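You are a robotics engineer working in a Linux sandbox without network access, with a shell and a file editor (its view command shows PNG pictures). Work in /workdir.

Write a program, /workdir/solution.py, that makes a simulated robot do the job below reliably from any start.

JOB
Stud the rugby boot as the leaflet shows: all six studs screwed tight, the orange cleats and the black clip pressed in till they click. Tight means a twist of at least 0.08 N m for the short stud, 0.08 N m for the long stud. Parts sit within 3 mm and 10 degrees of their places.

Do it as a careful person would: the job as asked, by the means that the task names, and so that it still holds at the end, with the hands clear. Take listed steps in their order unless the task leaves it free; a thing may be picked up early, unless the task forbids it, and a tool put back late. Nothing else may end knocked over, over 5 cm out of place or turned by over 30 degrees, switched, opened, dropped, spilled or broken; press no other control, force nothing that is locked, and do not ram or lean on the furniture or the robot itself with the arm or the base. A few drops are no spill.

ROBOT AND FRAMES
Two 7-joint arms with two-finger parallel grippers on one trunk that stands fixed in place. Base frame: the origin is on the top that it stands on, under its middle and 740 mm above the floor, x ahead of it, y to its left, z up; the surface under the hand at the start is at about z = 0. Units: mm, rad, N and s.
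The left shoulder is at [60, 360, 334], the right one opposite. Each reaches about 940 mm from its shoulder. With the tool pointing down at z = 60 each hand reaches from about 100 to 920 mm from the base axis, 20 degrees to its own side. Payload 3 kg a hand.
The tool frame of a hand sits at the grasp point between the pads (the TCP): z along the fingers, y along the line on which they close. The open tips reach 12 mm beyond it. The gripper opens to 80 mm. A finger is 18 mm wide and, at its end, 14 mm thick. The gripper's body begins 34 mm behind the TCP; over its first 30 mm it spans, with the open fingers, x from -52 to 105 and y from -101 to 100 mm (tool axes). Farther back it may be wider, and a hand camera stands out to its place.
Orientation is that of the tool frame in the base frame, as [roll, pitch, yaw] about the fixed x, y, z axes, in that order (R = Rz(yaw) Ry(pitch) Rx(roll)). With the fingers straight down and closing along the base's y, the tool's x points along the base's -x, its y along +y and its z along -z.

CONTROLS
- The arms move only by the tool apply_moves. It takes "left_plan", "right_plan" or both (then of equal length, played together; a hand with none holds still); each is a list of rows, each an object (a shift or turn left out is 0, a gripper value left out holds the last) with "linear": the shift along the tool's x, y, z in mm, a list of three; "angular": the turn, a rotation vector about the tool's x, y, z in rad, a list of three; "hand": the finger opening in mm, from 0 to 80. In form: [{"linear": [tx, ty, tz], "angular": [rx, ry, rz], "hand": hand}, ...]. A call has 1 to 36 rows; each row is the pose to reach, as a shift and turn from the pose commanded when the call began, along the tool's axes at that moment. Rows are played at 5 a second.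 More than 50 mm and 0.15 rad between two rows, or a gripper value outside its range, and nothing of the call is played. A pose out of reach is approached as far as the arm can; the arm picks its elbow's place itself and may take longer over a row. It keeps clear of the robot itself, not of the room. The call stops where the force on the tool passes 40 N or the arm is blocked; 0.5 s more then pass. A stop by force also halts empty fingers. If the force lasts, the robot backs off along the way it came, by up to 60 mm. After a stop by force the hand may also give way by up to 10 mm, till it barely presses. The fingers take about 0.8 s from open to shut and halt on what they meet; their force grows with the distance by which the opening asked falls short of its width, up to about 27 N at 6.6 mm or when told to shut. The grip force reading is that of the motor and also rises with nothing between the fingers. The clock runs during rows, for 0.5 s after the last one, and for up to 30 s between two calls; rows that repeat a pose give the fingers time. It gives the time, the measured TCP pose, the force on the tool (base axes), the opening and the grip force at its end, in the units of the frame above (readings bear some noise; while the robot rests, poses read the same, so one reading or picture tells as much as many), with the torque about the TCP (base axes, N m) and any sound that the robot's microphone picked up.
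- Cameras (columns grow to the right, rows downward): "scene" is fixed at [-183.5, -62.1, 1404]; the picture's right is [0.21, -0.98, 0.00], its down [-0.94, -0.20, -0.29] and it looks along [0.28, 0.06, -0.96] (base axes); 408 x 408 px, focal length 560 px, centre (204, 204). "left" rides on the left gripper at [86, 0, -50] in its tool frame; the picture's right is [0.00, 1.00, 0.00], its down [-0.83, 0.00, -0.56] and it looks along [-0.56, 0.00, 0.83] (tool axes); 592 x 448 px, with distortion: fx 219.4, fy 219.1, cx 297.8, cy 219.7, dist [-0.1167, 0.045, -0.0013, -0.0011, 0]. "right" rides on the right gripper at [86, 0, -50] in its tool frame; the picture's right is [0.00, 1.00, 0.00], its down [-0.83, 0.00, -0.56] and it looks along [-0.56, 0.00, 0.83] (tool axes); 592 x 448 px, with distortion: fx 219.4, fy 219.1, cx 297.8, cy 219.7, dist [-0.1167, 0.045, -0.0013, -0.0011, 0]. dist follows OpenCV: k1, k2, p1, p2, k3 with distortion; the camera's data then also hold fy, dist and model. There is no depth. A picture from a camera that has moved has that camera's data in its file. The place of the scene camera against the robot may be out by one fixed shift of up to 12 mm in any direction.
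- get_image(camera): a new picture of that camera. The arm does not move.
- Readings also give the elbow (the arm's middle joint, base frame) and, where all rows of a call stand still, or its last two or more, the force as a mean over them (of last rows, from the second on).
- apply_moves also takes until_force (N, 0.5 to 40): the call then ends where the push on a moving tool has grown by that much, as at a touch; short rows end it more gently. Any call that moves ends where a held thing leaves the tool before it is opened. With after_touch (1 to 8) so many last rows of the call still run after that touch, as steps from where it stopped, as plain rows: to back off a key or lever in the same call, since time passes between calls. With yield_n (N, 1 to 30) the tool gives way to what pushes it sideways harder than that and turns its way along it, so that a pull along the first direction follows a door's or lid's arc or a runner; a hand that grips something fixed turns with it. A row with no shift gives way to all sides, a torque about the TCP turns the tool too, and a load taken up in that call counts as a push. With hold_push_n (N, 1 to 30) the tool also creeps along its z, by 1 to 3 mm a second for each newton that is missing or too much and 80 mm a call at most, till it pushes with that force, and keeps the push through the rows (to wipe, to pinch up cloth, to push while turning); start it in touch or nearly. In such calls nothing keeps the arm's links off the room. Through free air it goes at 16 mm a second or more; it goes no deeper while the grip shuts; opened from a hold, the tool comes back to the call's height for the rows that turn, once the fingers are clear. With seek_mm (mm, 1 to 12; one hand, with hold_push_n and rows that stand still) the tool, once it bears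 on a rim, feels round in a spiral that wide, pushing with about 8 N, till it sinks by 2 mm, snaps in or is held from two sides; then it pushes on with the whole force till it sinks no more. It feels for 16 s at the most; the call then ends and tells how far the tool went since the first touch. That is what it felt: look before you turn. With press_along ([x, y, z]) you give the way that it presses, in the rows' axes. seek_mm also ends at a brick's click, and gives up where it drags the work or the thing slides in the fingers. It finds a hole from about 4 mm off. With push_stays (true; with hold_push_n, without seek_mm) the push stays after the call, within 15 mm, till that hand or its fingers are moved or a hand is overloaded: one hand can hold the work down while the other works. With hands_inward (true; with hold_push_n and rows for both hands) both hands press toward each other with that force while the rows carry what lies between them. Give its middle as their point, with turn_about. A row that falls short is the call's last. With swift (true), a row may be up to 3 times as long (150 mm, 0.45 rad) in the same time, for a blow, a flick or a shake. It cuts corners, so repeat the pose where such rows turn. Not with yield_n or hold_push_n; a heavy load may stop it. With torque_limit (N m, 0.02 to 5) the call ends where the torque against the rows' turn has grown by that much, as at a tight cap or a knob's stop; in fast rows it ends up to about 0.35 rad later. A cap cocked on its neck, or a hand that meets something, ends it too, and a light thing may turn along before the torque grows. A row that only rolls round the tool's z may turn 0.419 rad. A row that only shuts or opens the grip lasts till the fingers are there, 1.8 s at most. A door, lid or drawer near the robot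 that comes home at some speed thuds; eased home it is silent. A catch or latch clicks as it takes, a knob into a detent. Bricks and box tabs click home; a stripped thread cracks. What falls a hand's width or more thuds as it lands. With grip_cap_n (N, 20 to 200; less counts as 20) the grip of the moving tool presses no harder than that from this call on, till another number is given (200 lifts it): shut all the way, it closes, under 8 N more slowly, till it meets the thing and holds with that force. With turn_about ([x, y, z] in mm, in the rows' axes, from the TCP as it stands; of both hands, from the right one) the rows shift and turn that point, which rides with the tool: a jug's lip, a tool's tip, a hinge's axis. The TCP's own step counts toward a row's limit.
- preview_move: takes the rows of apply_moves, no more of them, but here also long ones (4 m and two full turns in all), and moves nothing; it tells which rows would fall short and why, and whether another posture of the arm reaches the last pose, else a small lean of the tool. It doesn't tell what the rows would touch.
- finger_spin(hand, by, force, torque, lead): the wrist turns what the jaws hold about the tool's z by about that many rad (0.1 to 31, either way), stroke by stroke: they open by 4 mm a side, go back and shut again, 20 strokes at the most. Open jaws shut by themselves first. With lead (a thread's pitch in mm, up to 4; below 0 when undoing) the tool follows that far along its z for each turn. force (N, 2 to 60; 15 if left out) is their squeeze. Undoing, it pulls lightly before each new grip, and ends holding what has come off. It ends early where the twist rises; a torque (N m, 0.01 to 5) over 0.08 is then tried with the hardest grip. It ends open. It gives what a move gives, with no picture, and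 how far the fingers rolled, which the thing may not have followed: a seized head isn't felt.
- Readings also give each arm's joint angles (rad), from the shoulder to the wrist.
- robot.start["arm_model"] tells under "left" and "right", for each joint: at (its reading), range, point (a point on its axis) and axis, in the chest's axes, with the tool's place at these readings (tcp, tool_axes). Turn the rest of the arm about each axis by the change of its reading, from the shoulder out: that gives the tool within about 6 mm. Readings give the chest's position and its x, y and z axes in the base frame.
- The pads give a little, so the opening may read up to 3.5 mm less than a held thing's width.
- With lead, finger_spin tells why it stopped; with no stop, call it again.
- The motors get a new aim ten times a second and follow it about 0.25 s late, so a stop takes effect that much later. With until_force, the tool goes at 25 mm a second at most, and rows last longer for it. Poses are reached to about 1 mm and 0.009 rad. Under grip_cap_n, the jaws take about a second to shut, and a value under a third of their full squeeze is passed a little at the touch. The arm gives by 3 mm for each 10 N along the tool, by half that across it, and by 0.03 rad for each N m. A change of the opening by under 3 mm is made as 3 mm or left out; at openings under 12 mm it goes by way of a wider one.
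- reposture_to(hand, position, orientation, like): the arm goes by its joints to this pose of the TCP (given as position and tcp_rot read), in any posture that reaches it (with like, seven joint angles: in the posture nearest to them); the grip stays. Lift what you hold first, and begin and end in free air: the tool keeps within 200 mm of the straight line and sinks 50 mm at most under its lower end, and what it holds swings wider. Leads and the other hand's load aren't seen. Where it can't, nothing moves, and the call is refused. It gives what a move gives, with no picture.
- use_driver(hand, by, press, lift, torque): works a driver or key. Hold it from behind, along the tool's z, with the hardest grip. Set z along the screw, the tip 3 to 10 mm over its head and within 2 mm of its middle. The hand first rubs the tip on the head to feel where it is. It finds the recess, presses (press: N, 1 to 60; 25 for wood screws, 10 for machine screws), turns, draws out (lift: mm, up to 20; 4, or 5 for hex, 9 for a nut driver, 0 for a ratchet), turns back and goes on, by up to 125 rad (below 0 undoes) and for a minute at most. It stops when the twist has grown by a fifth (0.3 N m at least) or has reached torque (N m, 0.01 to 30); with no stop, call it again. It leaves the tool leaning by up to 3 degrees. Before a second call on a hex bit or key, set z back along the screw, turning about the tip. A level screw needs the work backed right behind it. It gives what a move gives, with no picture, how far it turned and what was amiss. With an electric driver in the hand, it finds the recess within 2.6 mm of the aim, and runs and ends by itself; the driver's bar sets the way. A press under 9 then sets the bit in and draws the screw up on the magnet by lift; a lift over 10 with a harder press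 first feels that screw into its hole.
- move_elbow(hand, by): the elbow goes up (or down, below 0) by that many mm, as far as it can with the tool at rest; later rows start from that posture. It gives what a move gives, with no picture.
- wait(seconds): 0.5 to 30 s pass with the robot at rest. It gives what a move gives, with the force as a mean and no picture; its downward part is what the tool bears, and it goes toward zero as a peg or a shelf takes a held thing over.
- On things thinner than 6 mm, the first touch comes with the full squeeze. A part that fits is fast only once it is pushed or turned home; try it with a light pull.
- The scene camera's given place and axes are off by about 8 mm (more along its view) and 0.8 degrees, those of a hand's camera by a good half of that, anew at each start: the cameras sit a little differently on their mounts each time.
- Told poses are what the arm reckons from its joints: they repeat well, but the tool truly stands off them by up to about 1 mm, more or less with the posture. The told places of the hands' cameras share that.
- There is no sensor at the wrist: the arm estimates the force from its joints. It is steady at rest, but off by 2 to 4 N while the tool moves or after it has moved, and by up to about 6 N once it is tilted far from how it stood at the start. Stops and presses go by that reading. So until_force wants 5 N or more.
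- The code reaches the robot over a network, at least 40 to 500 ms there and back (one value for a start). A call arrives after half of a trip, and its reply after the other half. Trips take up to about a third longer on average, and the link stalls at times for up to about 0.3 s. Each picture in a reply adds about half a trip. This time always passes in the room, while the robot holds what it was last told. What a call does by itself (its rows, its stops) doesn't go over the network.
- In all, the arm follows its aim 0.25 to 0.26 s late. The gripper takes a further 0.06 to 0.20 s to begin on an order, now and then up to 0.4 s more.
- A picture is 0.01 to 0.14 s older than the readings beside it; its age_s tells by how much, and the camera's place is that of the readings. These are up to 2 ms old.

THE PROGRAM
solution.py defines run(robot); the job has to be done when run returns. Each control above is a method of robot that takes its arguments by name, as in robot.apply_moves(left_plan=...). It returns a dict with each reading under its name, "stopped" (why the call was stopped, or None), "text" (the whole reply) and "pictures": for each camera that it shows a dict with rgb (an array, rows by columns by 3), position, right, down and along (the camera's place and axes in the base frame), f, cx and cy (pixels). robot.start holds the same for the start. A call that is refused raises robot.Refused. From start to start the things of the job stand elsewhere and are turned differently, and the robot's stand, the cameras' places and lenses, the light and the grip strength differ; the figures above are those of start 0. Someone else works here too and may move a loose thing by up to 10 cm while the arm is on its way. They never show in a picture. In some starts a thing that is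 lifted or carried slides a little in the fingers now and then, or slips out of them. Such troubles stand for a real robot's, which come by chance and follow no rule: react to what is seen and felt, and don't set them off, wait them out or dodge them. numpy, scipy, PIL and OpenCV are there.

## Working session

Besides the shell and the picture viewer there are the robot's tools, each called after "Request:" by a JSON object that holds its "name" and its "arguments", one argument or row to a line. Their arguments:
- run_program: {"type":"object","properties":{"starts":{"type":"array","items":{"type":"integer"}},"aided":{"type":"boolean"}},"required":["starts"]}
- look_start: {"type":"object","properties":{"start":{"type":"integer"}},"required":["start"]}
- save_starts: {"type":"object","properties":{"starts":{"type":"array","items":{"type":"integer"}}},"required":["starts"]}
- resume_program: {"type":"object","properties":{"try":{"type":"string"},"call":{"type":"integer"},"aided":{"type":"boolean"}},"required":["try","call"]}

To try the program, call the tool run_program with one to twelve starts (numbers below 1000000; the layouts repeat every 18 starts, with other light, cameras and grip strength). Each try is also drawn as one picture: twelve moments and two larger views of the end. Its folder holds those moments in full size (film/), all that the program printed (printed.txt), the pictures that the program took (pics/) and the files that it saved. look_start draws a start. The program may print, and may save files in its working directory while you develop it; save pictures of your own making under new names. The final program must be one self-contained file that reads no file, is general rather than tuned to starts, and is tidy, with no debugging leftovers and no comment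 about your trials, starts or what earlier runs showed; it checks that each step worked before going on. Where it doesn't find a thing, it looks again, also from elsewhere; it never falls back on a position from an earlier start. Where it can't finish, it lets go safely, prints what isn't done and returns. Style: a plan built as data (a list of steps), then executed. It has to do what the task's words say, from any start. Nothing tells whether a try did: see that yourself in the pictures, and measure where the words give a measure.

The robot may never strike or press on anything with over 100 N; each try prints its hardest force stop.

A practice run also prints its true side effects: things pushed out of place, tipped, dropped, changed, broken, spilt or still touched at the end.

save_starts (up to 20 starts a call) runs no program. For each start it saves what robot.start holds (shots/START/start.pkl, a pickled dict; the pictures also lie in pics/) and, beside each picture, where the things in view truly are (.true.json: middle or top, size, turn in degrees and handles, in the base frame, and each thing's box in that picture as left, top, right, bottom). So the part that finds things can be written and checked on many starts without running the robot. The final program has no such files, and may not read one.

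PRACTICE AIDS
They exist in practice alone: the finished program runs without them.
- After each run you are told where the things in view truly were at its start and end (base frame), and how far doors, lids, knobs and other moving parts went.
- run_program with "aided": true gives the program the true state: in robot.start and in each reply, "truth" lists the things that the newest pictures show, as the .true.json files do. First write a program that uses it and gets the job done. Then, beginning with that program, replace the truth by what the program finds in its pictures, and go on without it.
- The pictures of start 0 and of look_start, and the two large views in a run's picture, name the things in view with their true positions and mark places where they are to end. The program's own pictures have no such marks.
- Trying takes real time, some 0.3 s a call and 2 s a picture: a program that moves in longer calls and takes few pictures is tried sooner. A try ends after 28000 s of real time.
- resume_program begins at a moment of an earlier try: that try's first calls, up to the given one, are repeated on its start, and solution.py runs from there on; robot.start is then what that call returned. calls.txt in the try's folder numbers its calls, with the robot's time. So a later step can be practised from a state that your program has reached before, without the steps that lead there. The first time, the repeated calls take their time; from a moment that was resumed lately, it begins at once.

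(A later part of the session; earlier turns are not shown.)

```bash
cd /workdir/dev; cat src/00_head.py src/10_geom.py src/20_kin.py src/30_motion.py
```

```text
"""Stud the rugby boot: two long studs, four short studs, four cleats, then the clip.

Studs and cleats lie on their sides. One hand pinches a part at its foot, the other takes it over
along its axis and fits it from above. Units are mm, rad and N, in the robot's base frame.
"""
from dataclasses import dataclass, field, replace
from itertools import chain as chained, islice

import cv2
import numpy as np
from scipy import ndimage
from scipy.optimize import least_squares, minimize
from scipy.spatial.transform import Rotation

SIDES = ("left", "right")
UP = np.array([0.0, 0.0, 1.0])


class Trouble(Exception):
    """A step did not work; the message says what was seen or felt."""


# ---------------------------------------------------------------- geometry

def vec(*values):
    return np.array(values, float)


def norm(v):
    return np.linalg.norm(v, axis=-1)


def unit(v):
    return v / norm(v)[..., None]


def combinations(*values):
    return [v.ravel() for v in np.meshgrid(*values)]


def wrap(angle, middle=0.0):
    return (angle - middle + np.pi) % (2 * np.pi) - np.pi + middle


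def turn(axis, angle):
    """Rotation matrices about the x (0), y (1) or z (2) axis."""
    angle = np.asarray(angle, float)
    i, j = (axis + 1) % 3, (axis + 2) % 3
    R = np.zeros(angle.shape + (3, 3))
    R[..., axis, axis] = 1
    R[..., i, i] = R[..., j, j] = np.cos(angle)
    R[..., j, i] = np.sin(angle)
    R[..., i, j] = -R[..., j, i]
    return R


def exp_rot(w):
    w = np.asarray(w, float)
    return Rotation.from_rotvec(w.reshape(-1, 3)).as_matrix().reshape(w.shape + (3,))


def log_rot(R):
    return Rotation.from_matrix(R.reshape(-1, 3, 3)).as_rotvec().reshape(R.shape[:-1])


def inv(R):
    return np.swapaxes(R, -1, -2)


def apply(R, v):
    return (R @ np.asarray(v, float)[..., None])[..., 0]


def frame(z, x):
    """The axes whose z is given and whose x lies nearest to the given one."""
    z = unit(np.asarray(z, float))
    x = unit(x - z * np.dot(x, z))
    return np.stack([x, np.cross(z, x), z], 1)


def tool(yaw, pitch=0.0, roll=0.0):
    """Fingers down; at yaw 0 they close along y and the camera is on the robot's side."""
    return turn(2, yaw) @ turn(1, np.pi) @ turn(1, pitch) @ turn(0, roll)


def heading(v):
    return np.arctan2(v[..., 1], v[..., 0])


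def box(centre, half, R=np.eye(3)):
    """A box as five rows: its three axes (as columns), its centre and its half sizes."""
    centre = np.asarray(centre, float)
    out = np.empty(np.broadcast_shapes(centre.shape[:-1], R.shape[:-2]) + (5, 3))
    out[..., :3, :], out[..., 3, :], out[..., 4, :] = R, centre, half
    return out


def span(x, y, z, R=np.eye(3)):
    """A box from its ranges along three axes."""
    lo, hi = np.transpose([x, y, z]).astype(float)
    return box((lo + hi) / 2, (hi - lo) / 2, R)


def placed(boxes, p, R):
    """Boxes (..., k, 5, 3) of a body, put at the poses p (..., 3), R (..., 3, 3)."""
    R = R[..., None, :, :]
    return box(p[..., None, :] + apply(R, boxes[..., 3, :]), boxes[..., 4, :], R @ boxes[..., :3, :])


def box_gaps(a, b, reach=40.0):
    """Least gap, up to reach, from each box of a (..., 5, 3) to the boxes b (k, 5, 3)."""
    shape, a = a.shape[:-2], a.reshape(-1, 5, 3)
    gaps = np.full(len(a), float(reach))
    local = np.einsum("kji,nkj->nki", b[:, :3], a[:, None, 3] - b[:, 3])
    i, k = np.nonzero(norm(np.maximum(np.abs(local) - b[:, 4], 0)) < norm(a[:, 4])[:, None] + reach)
    C, t, ha, hb = inv(b[k, :3]) @ a[i, :3], local[i, k], a[i, 4], b[k, 4]
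    best = np.maximum((np.abs(t) - hb - apply(np.abs(C), ha)).max(1, initial=-np.inf),
                      (np.abs(apply(inv(C), t)) - ha - apply(np.abs(inv(C)), hb)).max(1, initial=-np.inf))
    near = best < reach
    i, C, t, ha, hb, best = (v[near] for v in (i, C, t, ha, hb, best))
    axes = np.cross(np.eye(3)[None, :, None], inv(C)[:, None]).reshape(-1, 9, 3)
    apart = np.abs(apply(axes, t)) - apply(np.abs(axes), hb) - apply(np.abs(axes @ C), ha)
    apart = np.where(norm(axes) > 0.05, apart / np.maximum(norm(axes), 0.05), -np.inf)
    np.minimum.at(gaps, i, np.maximum(best, apart.max(1)))
    return gaps.reshape(shape)


# ---------------------------------------------------------------- the robot's body

SHOULDER = {"left": vec(60, 360, 334), "right": vec(60, -360, 334)}
MIRROR = {"left": -1.0, "right": 1.0}
JOINT_LOW = vec(-2.862, -1.728, -2.862, 0.105, -2.862, -0.576, -3.648)
JOINT_HIGH = vec(2.862, 1.728, 2.862, 3.037, 2.862, 3.124, 2.077)
REST_JOINTS = vec(-0.3, -0.5, 0.0, 2.55, 0.0, 1.092, -0.75)
JOINT_ROOM = 0.06
TIP = 12.0
HAND_BODY = np.array([
    span((-24, 24), (-101, 101), (-60, -34)), span((-32, 32), (-103, 103), (-100, -52)),
    span((-52, -25), (-19, 19), (-78, -39)), box((93, 0, -60), (12, 14, 13), turn(1, -0.6)),
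    box((58, 0, -76), (36, 5, 5), turn(1, -0.5)), span((-45, 45), (-45, 45), (-160, -100)),
    span((-45, 22), (-95, 95), (-138, -100))])
TRUNK = np.array([
    *(box((0, 0, 35), (51, 22, 35), turn(2, k * np.pi / 4)) for k in range(4)), span((-100, 66), (-25, 25), (70, 108)),
    box((-50, 0, 400), (20, 20, 310), turn(1, -0.22)),
    span((-95, 135), (262, 458), (0, 140)), span((-95, 135), (-458, -262), (0, 140)),
    span((-2, 122), (298, 422), (140, 400)), span((-2, 122), (-422, -298), (140, 400))])


def finger_boxes(opening):
    """The two finger ends, then the two finger roots, in the tool frame."""
    return np.stack([box(np.multiply.outer(opening / 2 + y, vec(0, s, 0)) + vec(0, 0, z), half) for y, z, half in
                     ((7.2, 2.5, (8.8, 7.2, 9.5)), (15, -21, (10.5, 11.5, 14))) for s in (1, -1)], -3)


def chain(side, q):
    """Origin and axes of each link, and the TCP, for joint angles q (..., 7)."""
    s = MIRROR[side]
    R = [turn(2, s * q[..., 0])]
    for i in range(1, 7):
        R.append(R[-1] @ (turn(1, q[..., i]) if i % 2 else turn(2, s * q[..., i])))
    shoulder = np.broadcast_to(SHOULDER[side], q.shape[:-1] + (3,))
    elbow = shoulder + R[2] @ vec(82.5, 0, 316)
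    wrist = elbow + R[3] @ vec(-82.5, 0, 384)
    tcp = wrist + R[5] @ vec(-88, 0, 207)
    return [shoulder] * 3 + [elbow, wrist, wrist, tcp], R


def rest_pose(side):
    at, R = chain(side, REST_JOINTS)
    return at[6], R[6]


def foreign(side, things):
    """The things other than the arm's own base."""
    return things[norm(things[:, 3, :2] - SHOULDER[side][:2]) > 60]


def link_boxes(side, q):
    """Boxes round the upper arm, the elbow, the forearm and the wrist."""
    at, R = chain(side, q)
    parts = ((2, (0, 0, 200), (58, 58, 120)), (3, (0, 0, 0), (60, 112, 60)),
             (3, (-82.5, 0, 140), (58, 58, 110)), (4, (0, 0, -70), (56, 56, 120)),
             (4, (0, 85 * MIRROR[side], -70), (48, 45, 120)), (5, (-42, 0, -5), (92, 52, 56)))
    return np.stack([box(at[i] + R[i] @ vec(*c), half, R[i]) for i, c, half in parts], -3)


def track(side, q, p, R):
    """Follow tool paths p (n, m, 3), R (n, m, 3, 3) from joints q with least joint motion.

    Gives the joints along each path and the room left to the joint limits (below 0 if it fails).
    """
    q = np.array(np.broadcast_to(q, (len(p), 7)))
    joints, room = [], np.full(len(p), np.inf)
    for k in range(p.shape[1]):
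        for _ in range(4):
            at, axes = chain(side, q)
            spin = np.stack([A[..., 1] if i % 2 else MIRROR[side] * A[..., 2] for i, A in enumerate(axes)], 1)
            J = np.concatenate([np.cross(spin, at[6][:, None] - np.stack(at, 1)) / 300, spin], 2)
            skew = R[:, k] @ inv(axes[6])
            twist = (skew - inv(skew))[:, (2, 0, 1), (1, 2, 0)] / 2
            error = np.concatenate([(p[:, k] - at[6]) / 300, twist], 1)
            free = np.ones(q.shape)
            for _ in range(2):
                moving = J * free[..., None]
                step = (moving @ np.linalg.solve(inv(moving) @ moving + 1e-4 * np.eye(6), error[..., None]))[..., 0]
                free = np.where(step > 0, q < JOINT_HIGH - JOINT_ROOM, q > JOINT_LOW + JOINT_ROOM) * free
            q = np.clip(q + np.clip(step, -0.6, 0.6), JOINT_LOW + JOINT_ROOM, JOINT_HIGH - JOINT_ROOM)
        joints.append(q)
        limits = np.minimum(q - JOINT_LOW, JOINT_HIGH - q).min(1)
        room = np.minimum(room, np.where((norm(error) < 0.02) & (q[:, 3] > 0.75), limits, -1.0))
    return np.stack(joints, 1), room


def straight(p0, R0, p1, R1, u):
    """Poses at the fractions u of a straight move."""
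    p = p0[..., None, :] + u[:, None] * (p1 - p0)[..., None, :]
    return p, R0[..., None, :, :] @ exp_rot(u[:, None] * log_rot(inv(R0) @ R1)[..., None, :])


def swing(side, p0, R0, p1, R1, u):
    """Poses at the fractions u of a move round the arm's base that stays in the wrist's range."""
    def polar(p, R):
        d = p - SHOULDER[side]
        local = turn(2, -heading(d)) @ R
        lean = np.cross(-UP, local[..., 2])
        lean = lean / np.sinc(np.arccos(np.clip(-local[..., 2, 2], -1, 1)) / np.pi)[..., None]
        yaw = wrap(heading(-(exp_rot(-lean) @ local)[..., 0]), MIRROR[side] * np.pi / 4)
        return np.stack([norm(d[..., :2]), heading(d), d[..., 2], yaw, lean[..., 0], lean[..., 1]], -1)

    a, b = polar(p0, R0)[..., None, :], polar(p1, R1)[..., None, :]
    r, bearing, z, yaw, lx, ly = np.moveaxis(a + u[:, None] * (b - a), -1, 0)
    p = SHOULDER[side] + np.stack([r * np.cos(bearing), r * np.sin(bearing), z], -1)
    return p, turn(2, bearing) @ exp_rot(np.stack([lx, ly, 0 * lx], -1)) @ tool(yaw)


# ---------------------------------------------------------------- moving the arms

ROW_MM, ROW_RAD, ROWS_PER_CALL = 45.0, 0.14, 20
TRAVEL_Z = 200.0
HELD_PART = span((-30, 30), (-30, 30), (4, 26))


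def fractions(n):
    return np.arange(1, n + 1) / n


class Arm:
    """One arm: keeps the pose last commanded, and turns poses into rows."""

    def __init__(self, rig, side):
        self.rig, self.side = rig, side
        self.opening, self.laden = 80.0, False
        self.camera_fix = np.zeros(6)
        self.p, self.R = self.measured()

    def reading(self, name):
        return np.array(self.rig.last[f"{self.side}_{name}"], float)

    def measured(self):
        return self.reading("position"), Rotation.from_euler("xyz", self.reading("tcp_rot")).as_matrix()

    def joints(self):
        return self.reading("joint angles")

    def gap(self):
        return float(self.reading("finger_gap"))

    def resting(self):
        return norm(self.p - rest_pose(self.side)[0]) < 10

    def hand_boxes(self):
        return np.vstack([finger_boxes(max(self.opening, self.gap())), HAND_BODY] + [[HELD_PART]] * self.laden)

    def boxes(self):
        return np.vstack([placed(self.hand_boxes(), *self.measured()), link_boxes(self.side, self.joints())])

    def rows(self, p, R):
        return [{"linear": (self.R.T @ (a - self.p)).tolist(), "angular": log_rot(self.R.T @ A).tolist()}
                for a, A in zip(p, R)]

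    def call(self, name, **arguments):
        """A control that leaves the tool at a place of its own choosing."""
        reply = self.rig.call(name, **arguments)
        self.p, self.R = self.measured()
        return reply

    def play(self, p, R, opening=None, **options):
        """Pass through the poses, one row each; gives the last reply."""
        for k in range(0, len(p), ROWS_PER_CALL):
            rows = self.rows(p[k:k + ROWS_PER_CALL], R[k:k + ROWS_PER_CALL])
            if opening is not None:
                rows[0]["hand"] = self.opening = float(opening)
            reply = self.rig.call("apply_moves", **{f"{self.side}_plan": rows}, **options)
            self.p, self.R = p[k + len(rows) - 1], R[k + len(rows) - 1]
            if reply["stopped"] or "hold_push_n" in options or norm(self.measured()[0] - self.p) > 12:
                self.p, self.R = self.measured()
                break
        return reply

    def line(self, p, R=None, step=ROW_MM, rest=0, **options):
        """A straight move with at most step mm to the row, and rest rows of standing still."""
        R = self.R if R is None else R
        n = int(np.ceil(max(norm(p - self.p) / step, norm(log_rot(self.R.T @ R)) / ROW_RAD, 1)))
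        return self.play(*straight(self.p, self.R, p, R, np.r_[fractions(n), np.ones(rest)]), **options)

    def settle(self, p, R=None, step=ROW_MM, within=0.45, **options):
        """A straight move through free air, corrected by the readings till it is close."""
        R = self.R if R is None else R
        reply = self.line(p, R, step, **options)
        for _ in range(3):
            at, axes = self.measured()
            if reply["stopped"] or norm(at - p) > 6:
                raise Trouble(f"the {self.side} hand stopped {norm(at - p):.0f} mm short ({reply['stopped']})")
            if norm(at - p) < within and norm(log_rot(axes.T @ R)) < 0.012:
                break
            self.p, self.R = (self.p + at) / 2 if norm(self.p - at) < 0.8 else at, axes
            reply = self.line(p, R)

    def grip(self, opening):
        if abs(opening - self.opening) >= 3:
            self.line(self.p, opening=opening)

    def route(self, p, R, obstacles, start=None):
        """Clear routes to a pose, shortest first; each is (poses, joints at the end)."""
        p0, R0, q0 = start or (self.p, self.R, self.joints())
        hand = self.hand_boxes()
        margin = min(8.0, box_gaps(placed(hand, np.array([p0, p]), np.array([R0, R])), obstacles).min() - 0.5)
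        outs, ins = (self.ways_up(a, A, hand, obstacles, margin) for a, A in ((p0, R0), (p, R)))
        corners = np.array([[p0, *a, *b[::-1], p] for a in outs for b in ins])
        corners = corners[np.argsort(norm(np.diff(corners, axis=1)).sum(1))]
        for batch in np.array_split(corners, np.arange(6, len(corners), 12)):
            ps, Rs = self.through(batch, R0, R, (3, 4, 16, 4, 3))
            q, room = track(self.side, q0, ps, Rs)
            for k in np.flatnonzero(room > 0):
                if (box_gaps(placed(hand, ps[k], Rs[k]), obstacles).min() >= margin
                        and box_gaps(link_boxes(self.side, q[k]), foreign(self.side, obstacles)).min() > 0):
                    yield self.paced(batch[k], R0, R), q[k, -1]

    def ways_up(self, p, R, hand, obstacles, margin):
        """Pairs of corners that lead clear from a pose up to the height for travel."""
        outward = unit((p - SHOULDER[self.side]) * vec(1, 1, 0))
        ways = [(p, p)]
        for first in (p - R[:, 2] * 50, p - R[:, 2] * 110, p + UP * 50, p + UP * 110):
            for aside in (0 * UP, outward * 70, outward * 140, vec(-70, 0, 0)):
                for z in (TRAVEL_Z, TRAVEL_Z + 110):
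                    if p[2] < z - 10:
                        low = p + (first - p) * min(1, (z - p[2]) / max(first[2] - p[2], 1))
                        ways.append((low, low + aside + UP * (z - low[2])))
        ways = np.unique(np.round(ways, 6), axis=0)
        u = fractions(8)[:, None, None]
        along = np.concatenate([p + u * (ways[:, 0] - p), ways[:, 0] + u * (ways[:, 1] - ways[:, 0])])
        ways = ways[box_gaps(placed(hand, along, R), obstacles).min((0, 2)) >= margin]
        return ways[np.argsort(norm(ways[:, 0] - p) + norm(ways[:, 1] - ways[:, 0]))]

    def through(self, corners, R0, R1, counts):
        """Poses along routes (n, 6, 3): two straight legs, a swing and two straight legs."""
        A, B = (np.broadcast_to(R, (len(corners), 3, 3)) for R in (R0, R1))
        legs = [(lambda *a: swing(self.side, *a)) if k == 2 else straight for k in range(5)]
        poses = [leg(corners[:, k], A if k < 3 else B, corners[:, k + 1], A if k < 2 else B, fractions(n))
                 for k, (leg, n) in enumerate(zip(legs, counts)) if n]
        return [np.concatenate(part, 1) for part in zip(*poses)]

    def paced(self, corners, R0, R1):
        """One route as rows within the robot's limits."""
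        p, R = swing(self.side, corners[2], R0, corners[3], R1, np.linspace(0, 1, 41))
        counts = np.ceil(norm(np.diff(corners, axis=0)) / ROW_MM - 1e-3).astype(int)
        counts[2] = np.ceil(40 * max(norm(np.diff(p, axis=0)).max() / ROW_MM,
                                     norm(log_rot(inv(R[:-1]) @ R[1:])).max() / ROW_RAD, 1e-3))
        return [part[0] for part in self.through(corners[None], R0, R1, counts)]

    def in_reach(self, p, R):
        keep = np.unique(np.linspace(0, len(p) - 1, 36).round().astype(int))
        reply = self.rig.robot.preview_move(**{f"{self.side}_plan": self.rows(p[keep], R[keep])})
        return "fall short" not in reply["text"]

    def reach(self, p, R, onward=None, ignore=None):
        """Go to a pose by a clear route, if there is one and a further point can be reached from there."""
        for (ps, Rs), _ in islice(self.route(p, R, self.rig.obstacles(self, ignore)), 3):
            further = [] if onward is None else [(p + onward) / 2, onward]
            if self.in_reach(np.array([*ps, *further]), np.array([*Rs, *[R] * len(further)])):
                reply = self.play(ps, Rs)
                short = norm(self.measured()[0] - p)
                if reply["stopped"] or short > 6:
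                    self.p, self.R = self.measured()
                    raise Trouble(f"the {self.side} hand stopped {short:.0f} mm short on its way ({reply['stopped']})")
                return True
        return False

    def travel(self, p, R, onward=None):
        """Go to a pose, if need be by way of the rest pose."""
        if not (self.reach(p, R, onward) or self.retire() and self.reach(p, R, onward)):
            raise Trouble(f"no clear route for the {self.side} hand to {np.round(p)}")

    def retire(self):
        """Go out of the other arm's way and into the usual posture; tells whether that took a move."""
        if self.resting():
            return False
        p, R = rest_pose(self.side)
        if not self.reach(p, R):
            self.line(self.p + UP * max(TRAVEL_Z + 110 - self.p[2], 0), until_force=15)
        if not self.resting() or np.abs(self.joints() - REST_JOINTS).max() > 0.3:
            self.call("reposture_to", hand=self.side, position=p.tolist(), like=REST_JOINTS.tolist(),
                      orientation=Rotation.from_matrix(R).as_euler("xyz").tolist())
        return True
```

```bash
cd /workdir/dev; cat src/40_view.py src/45_boot.py src/50_parts.py src/60_scene.py
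```

```text
# ---------------------------------------------------------------- pictures

CAMERA_AT = vec(86, 0, -50)
CAMERA_AXES = frame(vec(-0.56, 0, 0.83), vec(0, 1, 0))


class View:
    """A hand camera's picture, with the pose of the hand that took it."""

    def __init__(self, picture, arm):
        self.rgb = picture["rgb"].astype(np.float32)
        self.fingers = placed(arm.hand_boxes()[:4], *arm.measured())
        self.focal, self.centre = vec(picture["f"], picture["fy"]), vec(picture["cx"], picture["cy"])
        self.dist = vec(*picture["dist"])
        u, _, vt = np.linalg.svd(np.stack([picture["right"], picture["down"], picture["along"]], 1))
        self.told = vec(*picture["position"]), u @ vt
        self.correct(arm.camera_fix)

    def correct(self, fix):
        """Allow for the camera's shift (mm) and turn (0.01 rad) on its mount."""
        self.p, self.R = self.told[0] + self.told[1] @ fix[:3], self.told[1] @ exp_rot(fix[3:] / 100)

    def project(self, points):
        X = (points - self.p) @ self.R
        xy = np.clip(X[..., :2] / np.maximum(X[..., 2:], 1e-3), -4, 4)
        k1, k2, p1, p2, k3 = self.dist
        r2, cross = (xy * xy).sum(-1, keepdims=True), 2 * xy.prod(-1, keepdims=True)
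        bent = xy * (1 + r2 * (k1 + r2 * (k2 + r2 * k3))) + cross * vec(p1, p2) + (r2 + 2 * xy * xy) * vec(p2, p1)
        return bent * self.focal + self.centre

    def shows(self, points):
        """Whether points lie in the picture, clear of the hand itself."""
        u, v = np.moveaxis(self.project(points), -1, 0)
        inside = (u > 3) & (u < self.rgb.shape[1] - 4) & (v > 3) & (v < 0.87 * self.rgb.shape[0])
        return inside & ~hidden(self.p, points, self.fingers, 3.0)

    def sample(self, points):
        """Colours at a grid of points (rows, columns, 3)."""
        uv = self.project(points).astype(np.float32)
        return np.maximum(cv2.remap(self.rgb, uv, None, cv2.INTER_CUBIC, borderMode=cv2.BORDER_REPLICATE), 0)


def hidden(eye, points, boxes, grow=0.0):
    """Whether one of the boxes lies between the eye and each point."""
    blocked = np.zeros(points.shape[:-1], bool)
    for b in boxes:
        start, way = (eye - b[3]) @ b[:3], (points - eye) @ b[:3] + 1e-9
        middle, half = -start / way, (b[4] + grow) / np.abs(way)
        blocked |= np.maximum((middle - half).max(-1), 0) < np.minimum((middle + half).min(-1), 1)
    return blocked


def grid(origin, R, half_x, half_y, pitch):
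    """Points of the plane through origin along the x (rows) and y (columns) of R."""
    x, y = (np.arange(-round(h / pitch), round(h / pitch) + 1) * pitch for h in (half_x, half_y))
    return origin + x[:, None, None] * R[:, 0] + y[None, :, None] * R[:, 1]


def tones(rgb):
    """Brightness, redness and yellowness, all as logarithms, so that shade alters only the first."""
    r, g, b = np.moveaxis(np.log(rgb + 8), -1, 0)
    return np.stack([(r + g + b) / 3, r - g, g - b], -1)


def stadium(half_length, radius, n=32):
    """Points and outward normals of a slot's outline along y (a circle if half_length is 0)."""
    angle = (np.arange(n) + 0.5) * 2 * np.pi / n
    normals = np.stack([np.cos(angle), np.sin(angle), 0 * angle], 1)
    points = normals * radius + np.sign(normals) * vec(0, half_length, 0)
    sides = [(vec(s * radius, y, 0), vec(s, 0, 0)) for s in (1, -1)
             for y in np.linspace(-half_length, half_length, int(half_length * 1.5))]
    return np.array([*points, *(s[0] for s in sides)]), np.array([*normals, *(s[1] for s in sides)])


# ---------------------------------------------------------------- the boot

@dataclass(eq=False)
class Place:
    """A socket or slot: the part that it takes, and its mouth in the boot's frame (heel toward +y)."""
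    kind: str
    at: np.ndarray


PLACES = [Place(kind, vec(*at)) for kind, at in (
    ("long stud", (20.8, 96.5, -3.9)), ("long stud", (-21.4, 96.6, -4.0)),
    ("short stud", (31.2, -29.5, 3.0)), ("short stud", (-30.0, -29.5, 3.0)),
    ("short stud", (26.6, -73.5, 3.0)), ("short stud", (-30.9, -73.4, 3.0)),
    ("cleat", (23.6, 57.3, -2.7)), ("cleat", (-23.2, 57.3, -2.7)),
    ("cleat", (-0.7, -51.5, 3.0)), ("cleat", (-4.7, -101.5, 1.3)),
    ("clip", (2.2, 12.1, 1.4)))]
MOUTHS = {"long stud": (0.0, 4.5), "short stud": (0.0, 4.5), "cleat": (4.5, 2.7), "clip": (13.3, 2.7)}
SOLE_Z = 123.0


def boot_axes(pose):
    """Origin and axes of the boot from x, y, z (mm) and roll, pitch, yaw (0.01 rad)."""
    return pose[:3], turn(2, pose[5] / 100) @ turn(1, pose[4] / 100) @ turn(0, pose[3] / 100)


def mouth_scores(view, points, pitch):
    """For each kind of place, how much each point of a grid on the sole looks like its mouth."""
    tone = tones(view.sample(points))
    dark = (tone[..., 0] - 2 * tone[..., 2]).astype(np.float32)
    shown, scores = view.shows(points), {}
    for kind, (half_length, radius) in MOUTHS.items():
        x, y, _ = np.moveaxis(grid(np.zeros(3), np.eye(3), radius + 4, half_length + radius + 4, pitch), -1, 0)
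        out = np.hypot(x, np.maximum(np.abs(y) - half_length, 0))
        pattern = np.clip((out - radius) / max(pitch, 1), -0.5, 0.5) + np.clip((out - 2.4) / max(pitch, 1), -0.5, 0.5)
        pad = [(n // 2, n // 2) for n in pattern.shape]
        score = cv2.matchTemplate(np.pad(dark, pad, "edge"), pattern.astype(np.float32), cv2.TM_CCOEFF_NORMED)
        scores[kind] = np.maximum(score, 0) ** 2 * shown
    return scores


def match_sole(views, pose, places, reach, turns, pitch):
    """The boot's pose, within reach of a guess, at which the given places show best, and how well."""
    origin, R = boot_axes(pose)
    n, spare = round(reach / pitch), round(115 / pitch)
    points = grid(origin, R, (n + spare) * pitch, (n + spare) * pitch, pitch)
    each = [mouth_scores(view, points, pitch) for view in views]
    loose = np.ones((2 * round(2 / pitch) + 1,) * 2, np.uint8)
    scores = {kind: np.mean([cv2.GaussianBlur(cv2.dilate(s[kind], loose), None, 1) for s in each], 0) for kind in MOUTHS}
    far = norm(grid(np.zeros(3), np.eye(3), n * pitch, n * pitch, pitch)) / reach
    found = []
    for angle in turns:
        corners = np.round(apply(turn(2, angle), [place.at for place in places])[:, :2] / pitch).astype(int) + spare
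        total = np.mean([scores[place.kind][i:i + 2 * n + 1, j:j + 2 * n + 1]
                         for place, (i, j) in zip(places, corners)], 0) - 0.03 * far - 0.1 * abs(angle)
        i, j = np.unravel_index(total.argmax(), total.shape)
        found.append((total[i, j], np.r_[points[i + spare, j + spare], pose[3:5], pose[5] + 100 * angle]))
    return max(found, key=lambda f: f[0])[::-1]


def trace_mouth(view, pose, place):
    """Pixels on the outline of a place's mouth, or None if it does not show clearly."""
    origin, R = boot_axes(pose)
    patch = grid(origin + R @ place.at, R, 12, 24, 0.5)
    score = mouth_scores(view, patch, 0.5)[place.kind][15:-15, 39:-39]
    middle = patch[15:-15, 39:-39][np.unravel_index(score.argmax(), score.shape)]
    outline, normals = (v @ R.T for v in stadium(*MOUTHS[place.kind]))
    if score.max() < 0.35 or not view.shows(middle + outline).all():
        return None
    steps = np.arange(-2.0, 2.01, 0.1)
    for reach in (1.3, 0.8):
        tone = tones(view.sample(middle + outline[:, None] + normals[:, None] * steps[:, None])) * vec(1, 0, -2)
        slope = ndimage.gaussian_filter1d(tone, 2.5, axis=1, order=1)
        edge = np.maximum(slope.sum(-1), 0) if place.kind in ("cleat", "clip") else norm(slope)
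        offsets = steps[(edge * (np.abs(steps) < reach)).argmax(1)]
        A = np.c_[normals @ R[:, :2], np.ones(len(normals)), (outline @ R[:, 1]) * (normals @ R[:, 0]) / 10]
        A[:, 3] *= MOUTHS[place.kind][0] > 0
        fit = least_squares(lambda x: A @ x - offsets, np.zeros(4), loss="cauchy", f_scale=0.2)
        middle = middle + R[:, :2] @ fit.x[:2]
    if np.median(np.abs(fit.fun)) > 0.3:
        return None
    along = (R[:, 1] + R[:, 0] * fit.x[3] / 10) * MOUTHS[place.kind][0] / 2
    return view.project(np.array([middle - along, middle + along]))


def fit_boot(sightings, pose, fix=None):
    """The boot's pose, and given a first fix also the camera's mount, from (view, place, pixels)."""
    views = {view for view, _, _ in sightings} if fix is not None else ()

    def errors(x):
        origin, R = boot_axes(x[:6])
        for view in views:
            view.correct(x[6:])
        ends = [view.project(origin + (place.at + np.outer((-0.5, 0.5), (0, MOUTHS[place.kind][0], 0))) @ R.T) - uv
                for view, place, uv in sightings]
        level = np.r_[x[2] - SOLE_Z, x[3:5]] * (0.3 if len(sightings) > 5 else 2.0)
        return np.r_[np.ravel(ends), level, (x[:6] - pose) * 0.01, x[6:] * vec(0.05, 0.05, 0.05, 0.3, 0.3, 0.3)]

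    x = least_squares(errors, np.r_[pose, np.zeros(6) if fix is None else fix], loss="soft_l1", f_scale=0.5).x
    misses = np.abs(errors(x)[:4 * len(sightings)]).reshape(-1, 4).max(1, initial=0)
    return x[:6], x[6:], [sighting for sighting, miss in zip(sightings, misses) if miss < 2.0]


def sight_boot(view, pose, places):
    """Find the given places in one view, starting near a pose; gives the new pose and the sightings."""
    pose, _ = match_sole([view], pose, places, 24, np.radians(np.arange(-10, 11)), 1.0)
    for _ in range(2):
        traces = [(view, place, trace_mouth(view, pose, place)) for place in places]
        pose, _, sightings = fit_boot([trace for trace in traces if trace[2] is not None], pose)
    return pose, sightings


# ---------------------------------------------------------------- the parts

def rings(*levels, n=16):
    """Corners of a convex piece from (z, half length along x, radius) levels."""
    angle = np.arange(n) * 2 * np.pi / n + (np.pi / n if n > 6 else 0)
    return np.vstack([np.stack([r * np.cos(angle) + h * np.sign(np.cos(angle)), r * np.sin(angle), z + 0 * angle], 1)
                      for z, h, r in levels])


@dataclass(frozen=True)
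class Shape:
    """A kind of part. Its origin is the middle of its seat; z runs from its foot to its head."""
    foot: np.ndarray
    body: tuple
    rests: dict
    foot_width: float
    grip_width: float

    @property
    def corners(self):
        return np.vstack([self.foot, *self.body])

    @property
    def ready(self):
        """The rest from which the part can be taken for fitting."""
        return next(iter(self.rests))


def stud_shape(*head):
    body = rings((0, 0, 8.8), (1.5, 0, 8.8)), rings((1.5, 0, 9.1), (6, 0, 9.1), (10, 0, 9.1), n=6), rings((10, 0, 7), *head)
    return Shape(rings((-5, 0, 2.5), (0, 0, 2.5)), body, {"lying": 90, "leaning": 41, "upright": 0}, 5, 16)


SHAPES = {
    "long stud": stud_shape((20, 0, 5), (22, 0, 3)),
    "short stud": stud_shape((15, 0, 5.3), (17, 0, 3)),
    "cleat": Shape(rings((-5, 4.5, 2.4), (0, 4.5, 2.4)), (rings((0, 6, 6), (8, 6, 5.5), (15, 4.5, 4.6)),),
                   {"lying": 95, "leaning": 52, "upright": 0}, 14, 12),
    "clip": Shape(rings((-5, 13.3, 2.4), (0, 13.3, 2.4)), (rings((0, 16.5, 10.5), (6, 16.5, 10.5), (10, 16, 8.5)),),
                  {"upright": 0, "leaning": 31}, 5, 21)}


@dataclass(eq=False)
class Part:
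    """A loose part: how it rests, where its middle is, and the way that its foot points (rad)."""
    kind: str
    rest: str
    xy: np.ndarray
    yaw: float
    floor: float = 0.0
    seen_by: str = None
    staged: bool = False

    def pose(self):
        return resting_pose(self.kind, self.rest, self.xy, self.yaw, self.floor)

    def corners(self):
        p, R = self.pose()
        return p + SHAPES[self.kind].corners @ R.T

    def middle(self):
        return np.r_[self.xy, self.floor + 7]

    def box(self):
        R = turn(2, self.yaw)
        local = self.corners() @ R
        return box(R @ (local.max(0) + local.min(0)) / 2, np.ptp(local, axis=0) / 2, R)


def resting_pose(kind, rest, xy, yaw, floor=0.0):
    """Poses of a part at rest with its middle over xy (..., 2)."""
    shape = SHAPES[kind]
    tilted = turn(2, -np.pi / 2) @ turn(0, np.radians(shape.rests[rest]))
    solid = np.vstack([shape.foot, *shape.body[-2:]]) @ tilted.T
    offset = np.r_[-(solid.max(0) + solid.min(0))[:2] / 2, floor - solid[:, 2].min()]
    return np.asarray(xy) @ np.eye(2, 3) + apply(turn(2, yaw), offset), turn(2, yaw) @ tilted


# ---------------------------------------------------------------- what is known of the table

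TABLE = span((-200, 1000), (-1000, 1000), (-50, 0))
JIG = np.array([span((-48, 48), (-117, 123), (0, 12)), span((-28, 28), (14, 114), (12, 36)),
                span((-40, 40), (-100, -72), (12, 86))])
BOOT = np.array([span((-43, 45), (-100, 0), (-43, 4)), span((-32, 30), (-124, -100), (-40, 3)),
                 span((-34, 34), (0, 110), (-28, 2)), span((-25, 25), (110, 123), (-60, -3)),
                 span((-31, 31), (-50, 110), (-43, -28)), span((-27, 27), (-40, 110), (-62, -43)),
                 span((-23, 23), (-10, 112), (-92, -62))])
LEAFLET_LEAN = np.radians(29)
LEAFLET = box(turn(1, LEAFLET_LEAN) @ vec(40, 0, 149), (40, 290, 150), turn(1, LEAFLET_LEAN))


@dataclass
class Scene:
    boot: np.ndarray = None
    jig: np.ndarray = None
    fixtures: dict = field(default_factory=dict)
    parts: list = field(default_factory=list)
    fitted: list = field(default_factory=list)
    flats: list = field(default_factory=list)

    def free_places(self):
        return [place for place in PLACES if place not in self.fitted]

    def mouth(self, place):
        origin, R = boot_axes(self.boot)
        return origin + R @ place.at

    def tall_things(self):
        """Boxes round all that a hand's body could meet, but for the table."""
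        things = [TRUNK, *self.fixtures.values()]
        if self.boot is not None:
            heads = [box(place.at + UP * 11, (10, 13, 11)) for place in self.fitted]
            things.append(placed(np.array([*BOOT, *heads]), *boot_axes(self.boot)))
            things.append(placed(JIG, self.jig[:3] * vec(1, 1, 0), turn(2, self.jig[5] / 100)))
        return np.vstack(things)

    def things(self, but=None):
        return np.array([*self.tall_things(), *self.flats, *(part.box() for part in self.parts if part is not but)])

    def open_spots(self, but):
        """Points of the bare table round the boot."""
        x, y = combinations(np.arange(150, self.jig[0] + 120, 25), self.jig[1] + np.arange(-350, 351, 25))
        gaps = box_gaps(box(np.c_[x, y, 0 * x + 10], (20, 20, 10)), self.things(but))
        return np.c_[x, y][gaps > 12]
```

```bash
cd /workdir/dev; cat src/65_plan.py src/70_rig.py src/80_handle.py
```

```text
# ---------------------------------------------------------------- choosing grips, spots and views

HOVER = 40.0
SEAT_TO_TCP = 13.5
PITCHES = np.r_[-0.66:-0.3:0.04, -0.28:0.9:0.07]


@dataclass
class Poses:
    """Tool poses, each with its opening, its cost and the way by which the hand comes and leaves."""
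    p: np.ndarray
    R: np.ndarray
    opening: np.ndarray
    cost: np.ndarray
    back: np.ndarray
    width: np.ndarray

    @classmethod
    def of(cls, p, R, opening, cost=0.0, width=0.0):
        n = np.zeros(len(p))
        return cls(p, R, opening + n, cost + n, np.zeros_like(p), width + n)

    def __getitem__(self, index):
        return Poses(*(v[index] for v in vars(self).values()))

    def __len__(self):
        return len(self.cost)

    def hover(self):
        return self.p + self.back * HOVER


def tip_depth(R):
    """How far the lowest corner of the fingers lies under the TCP."""
    return -TIP * R[..., 2, 2] + 9 * np.abs(R[..., 2, 0])


def righting(part, closing, pitch):
    """For grips with these closing axes: the pitch to add so that the part comes nearest to its
    ready rest, and the angle that is then left."""
    shape = SHAPES[part.kind]
    tilt = np.radians(shape.rests[shape.ready])
    ups = np.array([[0, s * np.sin(tilt), np.cos(tilt)] for s in (1, -1)]) @ part.pose()[1].T
    added = np.clip(pitch + np.arctan2(np.cross(ups, UP) @ closing.T, ups[:, 2:]), -0.43, 0.75) - pitch
    left = np.arccos(np.clip(apply(exp_rot(added[..., None] * closing), ups[:, None])[..., 2], -1, 1))
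    return np.take_along_axis(added, left.argmin(0)[None], 0)[0], left.min(0)


def loose_grips(part):
    """Grips from all sides that are good enough to carry a part to an open spot."""
    askew, pitch, shift, style = combinations(np.radians(np.arange(0, 360, 7.5)), PITCHES, (0, -4, 4), range(4))
    spare, aside, awkward = vec((13, 0, 0), (7, 0, 1), (44, 18, 3), (44, -18, 3))[style].T
    R = tool(part.yaw + askew, pitch)
    corners = part.corners()
    across = R[:, :, 1] @ corners.T
    weights = [np.exp(2 * (side - side.max(1, keepdims=True))) for side in (across, -across)]
    near, far = (weight @ corners / weight.sum(1, keepdims=True) for weight in weights)
    p = (near + far) / 2 - 6 * R[:, :, 2] + shift[:, None] * unit(R[:, :, 0] * vec(1, 1, 0))
    p += aside[:, None] * R[:, :, 1]
    p[:, 2] = np.maximum(p[:, 2], part.floor + 1.8 + tip_depth(R))
    local = (corners - p[:, None]) @ R
    inside = np.minimum(TIP - local[..., 2], 9 - np.abs(local[..., 0]))
    cover = np.min([np.where(weight > 0.2, inside, -9).max(1) for weight in weights], 0)
    width = np.ptp(across, axis=1)
    slant = norm(np.cross(unit(near - far), R[:, :, 1]))
    cost = (4 * slant + 2 * np.abs(pitch) + 0.2 * np.abs(shift) + awkward + 0.3 * np.maximum(4 - cover, 0) ** 2
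            + np.abs(np.cos(askew) if part.kind == "clip" else np.sin(askew)) + 15 * righting(part, R[:, :, 1], pitch)[1])
    return Poses.of(p, R, width + spare, cost, width)[(cover > -1) & (width + spare <= 80)]


def final_holds(kind):
    """Tool poses in the frame of a part at its ready rest, from which it gets fitted or handed over."""
    shape = SHAPES[kind]
    if shape.ready == "upright":
        return [(vec(0, 0, SEAT_TO_TCP), tool(yaw), shape.grip_width) for yaw in (0, np.pi)]
    return [(vec(0, 8.0 if kind == "cleat" else 6.3, -10.5), frame(vec(0, -1, 0), -UP), shape.foot_width)]


def held_at(kind, p, R):
    """The grips that give the final holds on a part at the poses p (n, 3), R (n, 3, 3); hold by hold."""
    holds = final_holds(kind)
    width = np.repeat([width for _, _, width in holds], len(p))
    return Poses.of(np.vstack([p + R @ at for at, _, _ in holds]), np.vstack([R @ axes for _, axes, _ in holds]),
                    width + 10, width=width)


def room_for(p, R, opening, things):
    """The room round the hand at each pose; room beside the fingers counts double."""
    if not len(p):
        return np.zeros(0)
    body = box_gaps(placed(HAND_BODY, p, R), np.array([*things, TABLE]), 25).min(-1)
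    return np.minimum(body, 2 * box_gaps(placed(finger_boxes(opening), p, R), things, 13).min(-1))


def with_room(poses, things, least):
    """The poses that have room, also on a short way out, with the cost of a tight fit added."""
    room = room_for(poses.p, poses.R, poses.opening, things)
    poses, room = poses[room > least], room[room > least]
    best = np.zeros(len(poses))
    for slope in (0.0, -0.35, 0.35, -0.7, 0.7, -1.1, 1.1):
        k = np.flatnonzero(best < 0.9 * room)
        p, R, opening = poses.p[k], poses.R[k], poses.opening[k]
        back = UP * np.cos(slope) + unit(R[:, :, 0] * vec(1, 1, 0)) * np.sin(slope)
        way = np.min([room[k], *(room_for(p + back * d, R, opening, things) for d in (8, 20, HOVER))], 0)
        poses.back[k[way > best[k]]] = back[way > best[k]]
        best[k] = np.maximum(best[k], way)
    poses.cost = poses.cost + 40 / (best + 1)
    return poses[best > least]


def reach_cost(side, p, R, things):
    """How awkward each tool pose is for an arm; infinite where it can't take the pose."""
    if not len(p):
        return np.zeros(0)
    q, _ = track(side, REST_JOINTS, *swing(side, *rest_pose(side), p, R, fractions(6)))
    q, room = track(side, q[:, -1], p[:, None], R[:, None])
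    links = box_gaps(link_boxes(side, q[:, 0]), foreign(side, things)).min(-1)
    return np.where((room > 0) & (links > 0), 8 * np.maximum(0.3 - room, 0) + 0.5 * np.abs(q[:, 0, 2]), np.inf)


def ranked(poses, things, handicaps, least):
    """(side, pose) pairs with room and in reach, best first; handicaps gives a cost for each usable arm."""
    poses, pool = poses[np.argsort(poses.cost)], []
    for k in range(0, len(poses), 400):
        batch = with_room(poses[k:k + 400], things, least)
        for side, handicap in handicaps.items():
            cost = handicap + batch.cost + np.maximum(*(reach_cost(side, p, batch.R, things)
                                                        for p in (batch.p, batch.hover())))
            pool += [(cost[i], side, batch[i]) for i in np.flatnonzero(np.isfinite(cost))]
        pool.sort(key=lambda option: option[0])
        while pool and (k + 400 >= len(poses) or pool[0][0] < poses.cost[k + 400] + 4):
            yield pool.pop(0)[1:]


def set_downs(scene, part, grip, takers):
    """Tool poses that put a gripped part on an open spot where one of the takers can get its final hold."""
    shape, things = SHAPES[part.kind], scene.things(part)
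    added = righting(part, grip.R[None, :, 1], np.arcsin(grip.R[2:, 0]))[0][0]
    tip = exp_rot(added * grip.R[:, 1])
    corners, axes = (part.corners() - grip.p) @ tip.T, tip @ part.pose()[1]
    facing = heading(-axes[:, 2]) if shape.ready == "lying" else heading(axes[:, 0]) + np.pi / 2
    spots = scene.open_spots(part)
    k, yaw = combinations(np.arange(len(spots)), np.radians(np.arange(0, 360, 20)))
    holds = held_at(part.kind, *resting_pose(part.kind, shape.ready, spots[k], yaw))[:len(k)]
    room = room_for(holds.p, holds.R, holds.opening, things)
    k, yaw, holds, room = (v[room > 14] for v in (k, yaw, holds, room))
    cost = np.min([handicap + reach_cost(side, holds.p, holds.R, things) for side, handicap in takers.items()], 0)
    spin = turn(2, yaw - facing)
    p = np.c_[spots[k], 0 * k] - spin @ ((corners.max(0) + corners.min(0)) / 2)
    p[:, 2] = max(0.6 - corners[:, 2].min(), 1.5 + tip_depth(tip @ grip.R))
    cost += (25 - room) / 4 + norm(spots[k] - part.xy) / 150 + 0.3 * np.abs(wrap(yaw - facing))
    poses = Poses.of(p, spin @ tip @ grip.R, grip.width + 12, cost)
    return poses[np.isfinite(cost)]


def view_poses(target, things, heights, near):
    """Tool poses from which the hand's camera sees a point from above, with the fingers open."""
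    yaw, pitch, height, aside = combinations(np.radians(np.arange(0, 360, 22.5)), (0.0, 0.25), heights, np.arange(9))
    way = np.stack([np.cos(aside * np.pi / 4), np.sin(aside * np.pi / 4), 0 * aside], 1) * (aside > 0)[:, None]
    eye, R = target + height[:, None] * (UP + 0.3 * way), tool(yaw, pitch)
    sight = apply(inv(R @ CAMERA_AXES), target - eye)
    framed = (np.abs(sight[:, 0]) < 0.7 * sight[:, 2]) & (np.abs(sight[:, 1] / sight[:, 2] + 0.4) < 0.38)
    rim = target + 16 * stadium(0, 1, 6)[0]
    blocked = hidden(eye[:, None], rim + 0 * eye[:, None], things).mean(1)
    cost = height / 70 + (aside > 0) + 12 * blocked + 0.25 * norm(log_rot(near.T @ R))
    return Poses.of(eye - R @ CAMERA_AT, R, 80, cost)[framed & (blocked < 0.7)]


# ---------------------------------------------------------------- the robot and what it knows

EITHER = {"left": 0.0, "right": 0.0}


class Rig:
    def __init__(self, robot):
        self.robot, self.last = robot, robot.start
        self.scene = Scene()
        self.arms = {side: Arm(self, side) for side in SIDES}

    def call(self, name, **arguments):
        self.last = getattr(self.robot, name)(**arguments)
        return self.last

    def other(self, arm):
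        return self.arms[opposite(arm.side)]

    def use(self, side):
        """An arm, with the other one out of its way."""
        self.arms[opposite(side)].retire()
        return self.arms[side]

    def obstacles(self, arm, ignore=None):
        return np.array([TABLE, *self.scene.things(ignore), *self.other(arm).boxes()])

    def look(self, arm):
        arm.line(arm.p)
        return View(self.robot.get_image(camera=arm.side)["pictures"][arm.side], arm)

    def favouring_the_busy_arm(self):
        return {side: 1.0 * arm.resting() for side, arm in self.arms.items()}

    def go(self, options, hover=False, opening=False, ignore=None):
        """Bring a hand to the first of the (side, pose) options that it can reach, or to a short way before it."""
        failed = []
        for side, pose in islice(options, 400):
            if any(side == s and norm(pose.p - q.p) < 40 and norm(log_rot(q.R.T @ pose.R)) < 0.12 for s, q in failed):
                continue
            arm = self.use(side)
            if opening:
                arm.grip(pose.opening)
            aim = (pose.hover(), pose.R, pose.p, ignore) if hover else (pose.p, pose.R)
            if arm.reach(*aim) or len(failed) % 3 == 1 and arm.retire() and arm.reach(*aim):
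                return arm, pose
            failed.append((side, pose))
            if len(failed) > 10:
                break
        return None, None


def opposite(side):
    return SIDES[side == "left"]


# ---------------------------------------------------------------- getting a part into the hand

HANDOVER_AT = vec(330, 0, 300)
PAD_GIVE = 1.5


def check_held(arm, width, slack=2.5):
    """Raise unless the fingers stand as far apart as the part between them is wide."""
    if abs(arm.gap() + PAD_GIVE - width) > slack or arm.gap() < 1.5:
        raise Trouble(f"the {arm.side} fingers stand {arm.gap():.1f} mm apart on a part {width:.0f} mm wide")


def pick(rig, arm, part, grip, exact):
    """From just before a grip: look again, then take the part and lift it. False if it lies elsewhere."""
    seen = confirm(rig, arm, part)
    if not seen:
        return False
    spin = turn(2, (seen.yaw - part.yaw) * exact)
    p, R = seen.middle() + spin @ (grip.p - part.middle()), spin @ grip.R
    rig.scene.parts.remove(part)
    try:
        arm.line(p + grip.back * 20, R)
        arm.settle(p, R, until_force=12)
        arm.grip(0)
        check_held(arm, grip.width, 2.5 if exact else 0.45 * grip.width)
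    except Trouble:
        arm.grip(grip.opening)
        arm.line(p + grip.back * HOVER, R)
        rig.scene.parts.append(replace(seen, seen_by=None))
        raise
    arm.laden, width = True, arm.gap() + PAD_GIVE
    arm.line(p + grip.back * HOVER, step=12)
    check_held(arm, width, 4.0)
    return True


def relocate(rig, part, takers):
    """Carry a part to an open spot; False if no hand has room to grip it."""
    scene, things = rig.scene, rig.scene.things(part)
    downs = {}

    def options():
        for side, grip in ranked(loose_grips(part), things, {**rig.favouring_the_busy_arm()}, 0.1):
            yield side, grip

    arm, grip = rig.go(options(), hover=True, opening=True, ignore=part)
    if not arm:
        return False
    spots = ranked(set_downs(scene, part, grip, takers), things, {arm.side: 0.0}, 4)
    spots = chained([next(spots)], spots)
    if pick(rig, arm, part, grip, exact=False):
        width = arm.gap() + PAD_GIVE
        _, down = rig.go(spots, hover=True)
        if down is None:
            raise Trouble(f"no open spot in reach for the {part.kind}")
        check_held(arm, width, 4.0)
        set_down(arm, down, width)
        moved = down.R @ grip.R.T
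        scene.parts.append(Part(part.kind, SHAPES[part.kind].ready, (down.p + moved @ (part.middle() - grip.p))[:2],
                                part.yaw + heading(moved[:, 0]), staged=True))
    return True


def set_down(arm, down, width):
    arm.line(down.p + down.back * 12)
    arm.line(down.p, step=4, until_force=7)
    arm.grip(width + 12)
    arm.laden = False
    arm.line(down.hover(), step=15)


def hand_over(rig, giver, kind):
    """Pass a part that is pinched at its foot to the other hand, which takes it along its axis."""
    taker, shape, s = rig.other(giver), SHAPES[kind], MIRROR[giver.side]
    R = frame(vec(0, s, -1), vec(0, -s, -1))
    at, axes, _ = final_holds(kind)[0]
    seat = HANDOVER_AT - R @ axes.T @ at
    grip = frame(R[:, 0], R[:, 2]) @ turn(2, s * np.pi / (2 if kind == "cleat" else 6))
    p = seat - grip[:, 2] * SEAT_TO_TCP
    taker.grip(shape.grip_width + 10)
    giver.travel(HANDOVER_AT, R)
    giver.settle(HANDOVER_AT, R)
    check_held(giver, shape.foot_width)
    taker.travel(p - grip[:, 2] * 50, grip)
    taker.line(p - grip[:, 2] * 20)
    taker.settle(p, until_force=12)
    taker.grip(0)
    check_held(taker, shape.grip_width)
    giver.grip(shape.foot_width + 14)
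    giver.laden, taker.laden = False, True
    taker.line(p - grip[:, 2] * 60, step=20)
    giver.retire()
    check_held(taker, shape.grip_width)
    return taker


def fitters(rig, place):
    """The arms that can work at a place, each with a cost that grows as it nears its own base."""
    distances = {side: norm((rig.scene.mouth(place) - SHOULDER[side])[:2]) for side in SIDES}
    return {side: max(400 - r, 0) / 25 for side, r in distances.items() if r > 325}


def fetch(rig, place):
    """Get a part for a place into a hand, ready to be fitted; gives that arm."""
    scene, shape = rig.scene, SHAPES[place.kind]
    takers = {side if shape.ready == "upright" else opposite(side): cost for side, cost in fitters(rig, place).items()}
    for _ in range(12):
        part = choose(rig, place.kind)
        if part.seen_by is None:
            inspect(rig, part, rig.favouring_the_busy_arm())
            continue
        holds = held_at(part.kind, *(v[None] for v in part.pose()))
        options = list(ranked(holds, scene.things(part), takers, 6)) if part.rest == shape.ready else []
        if options and options[0][0] != part.seen_by:
            inspect(rig, part, {options[0][0]: 0.0})
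            continue
        arm, grip = rig.go(options, hover=True, opening=True, ignore=part)
        if arm:
            if pick(rig, arm, part, grip, exact=True):
                return arm if shape.ready == "upright" else hand_over(rig, arm, part.kind)
        elif not relocate(rig, part, takers):
            make_room(rig, part)
    raise Trouble(f"no {place.kind} could be taken")
```

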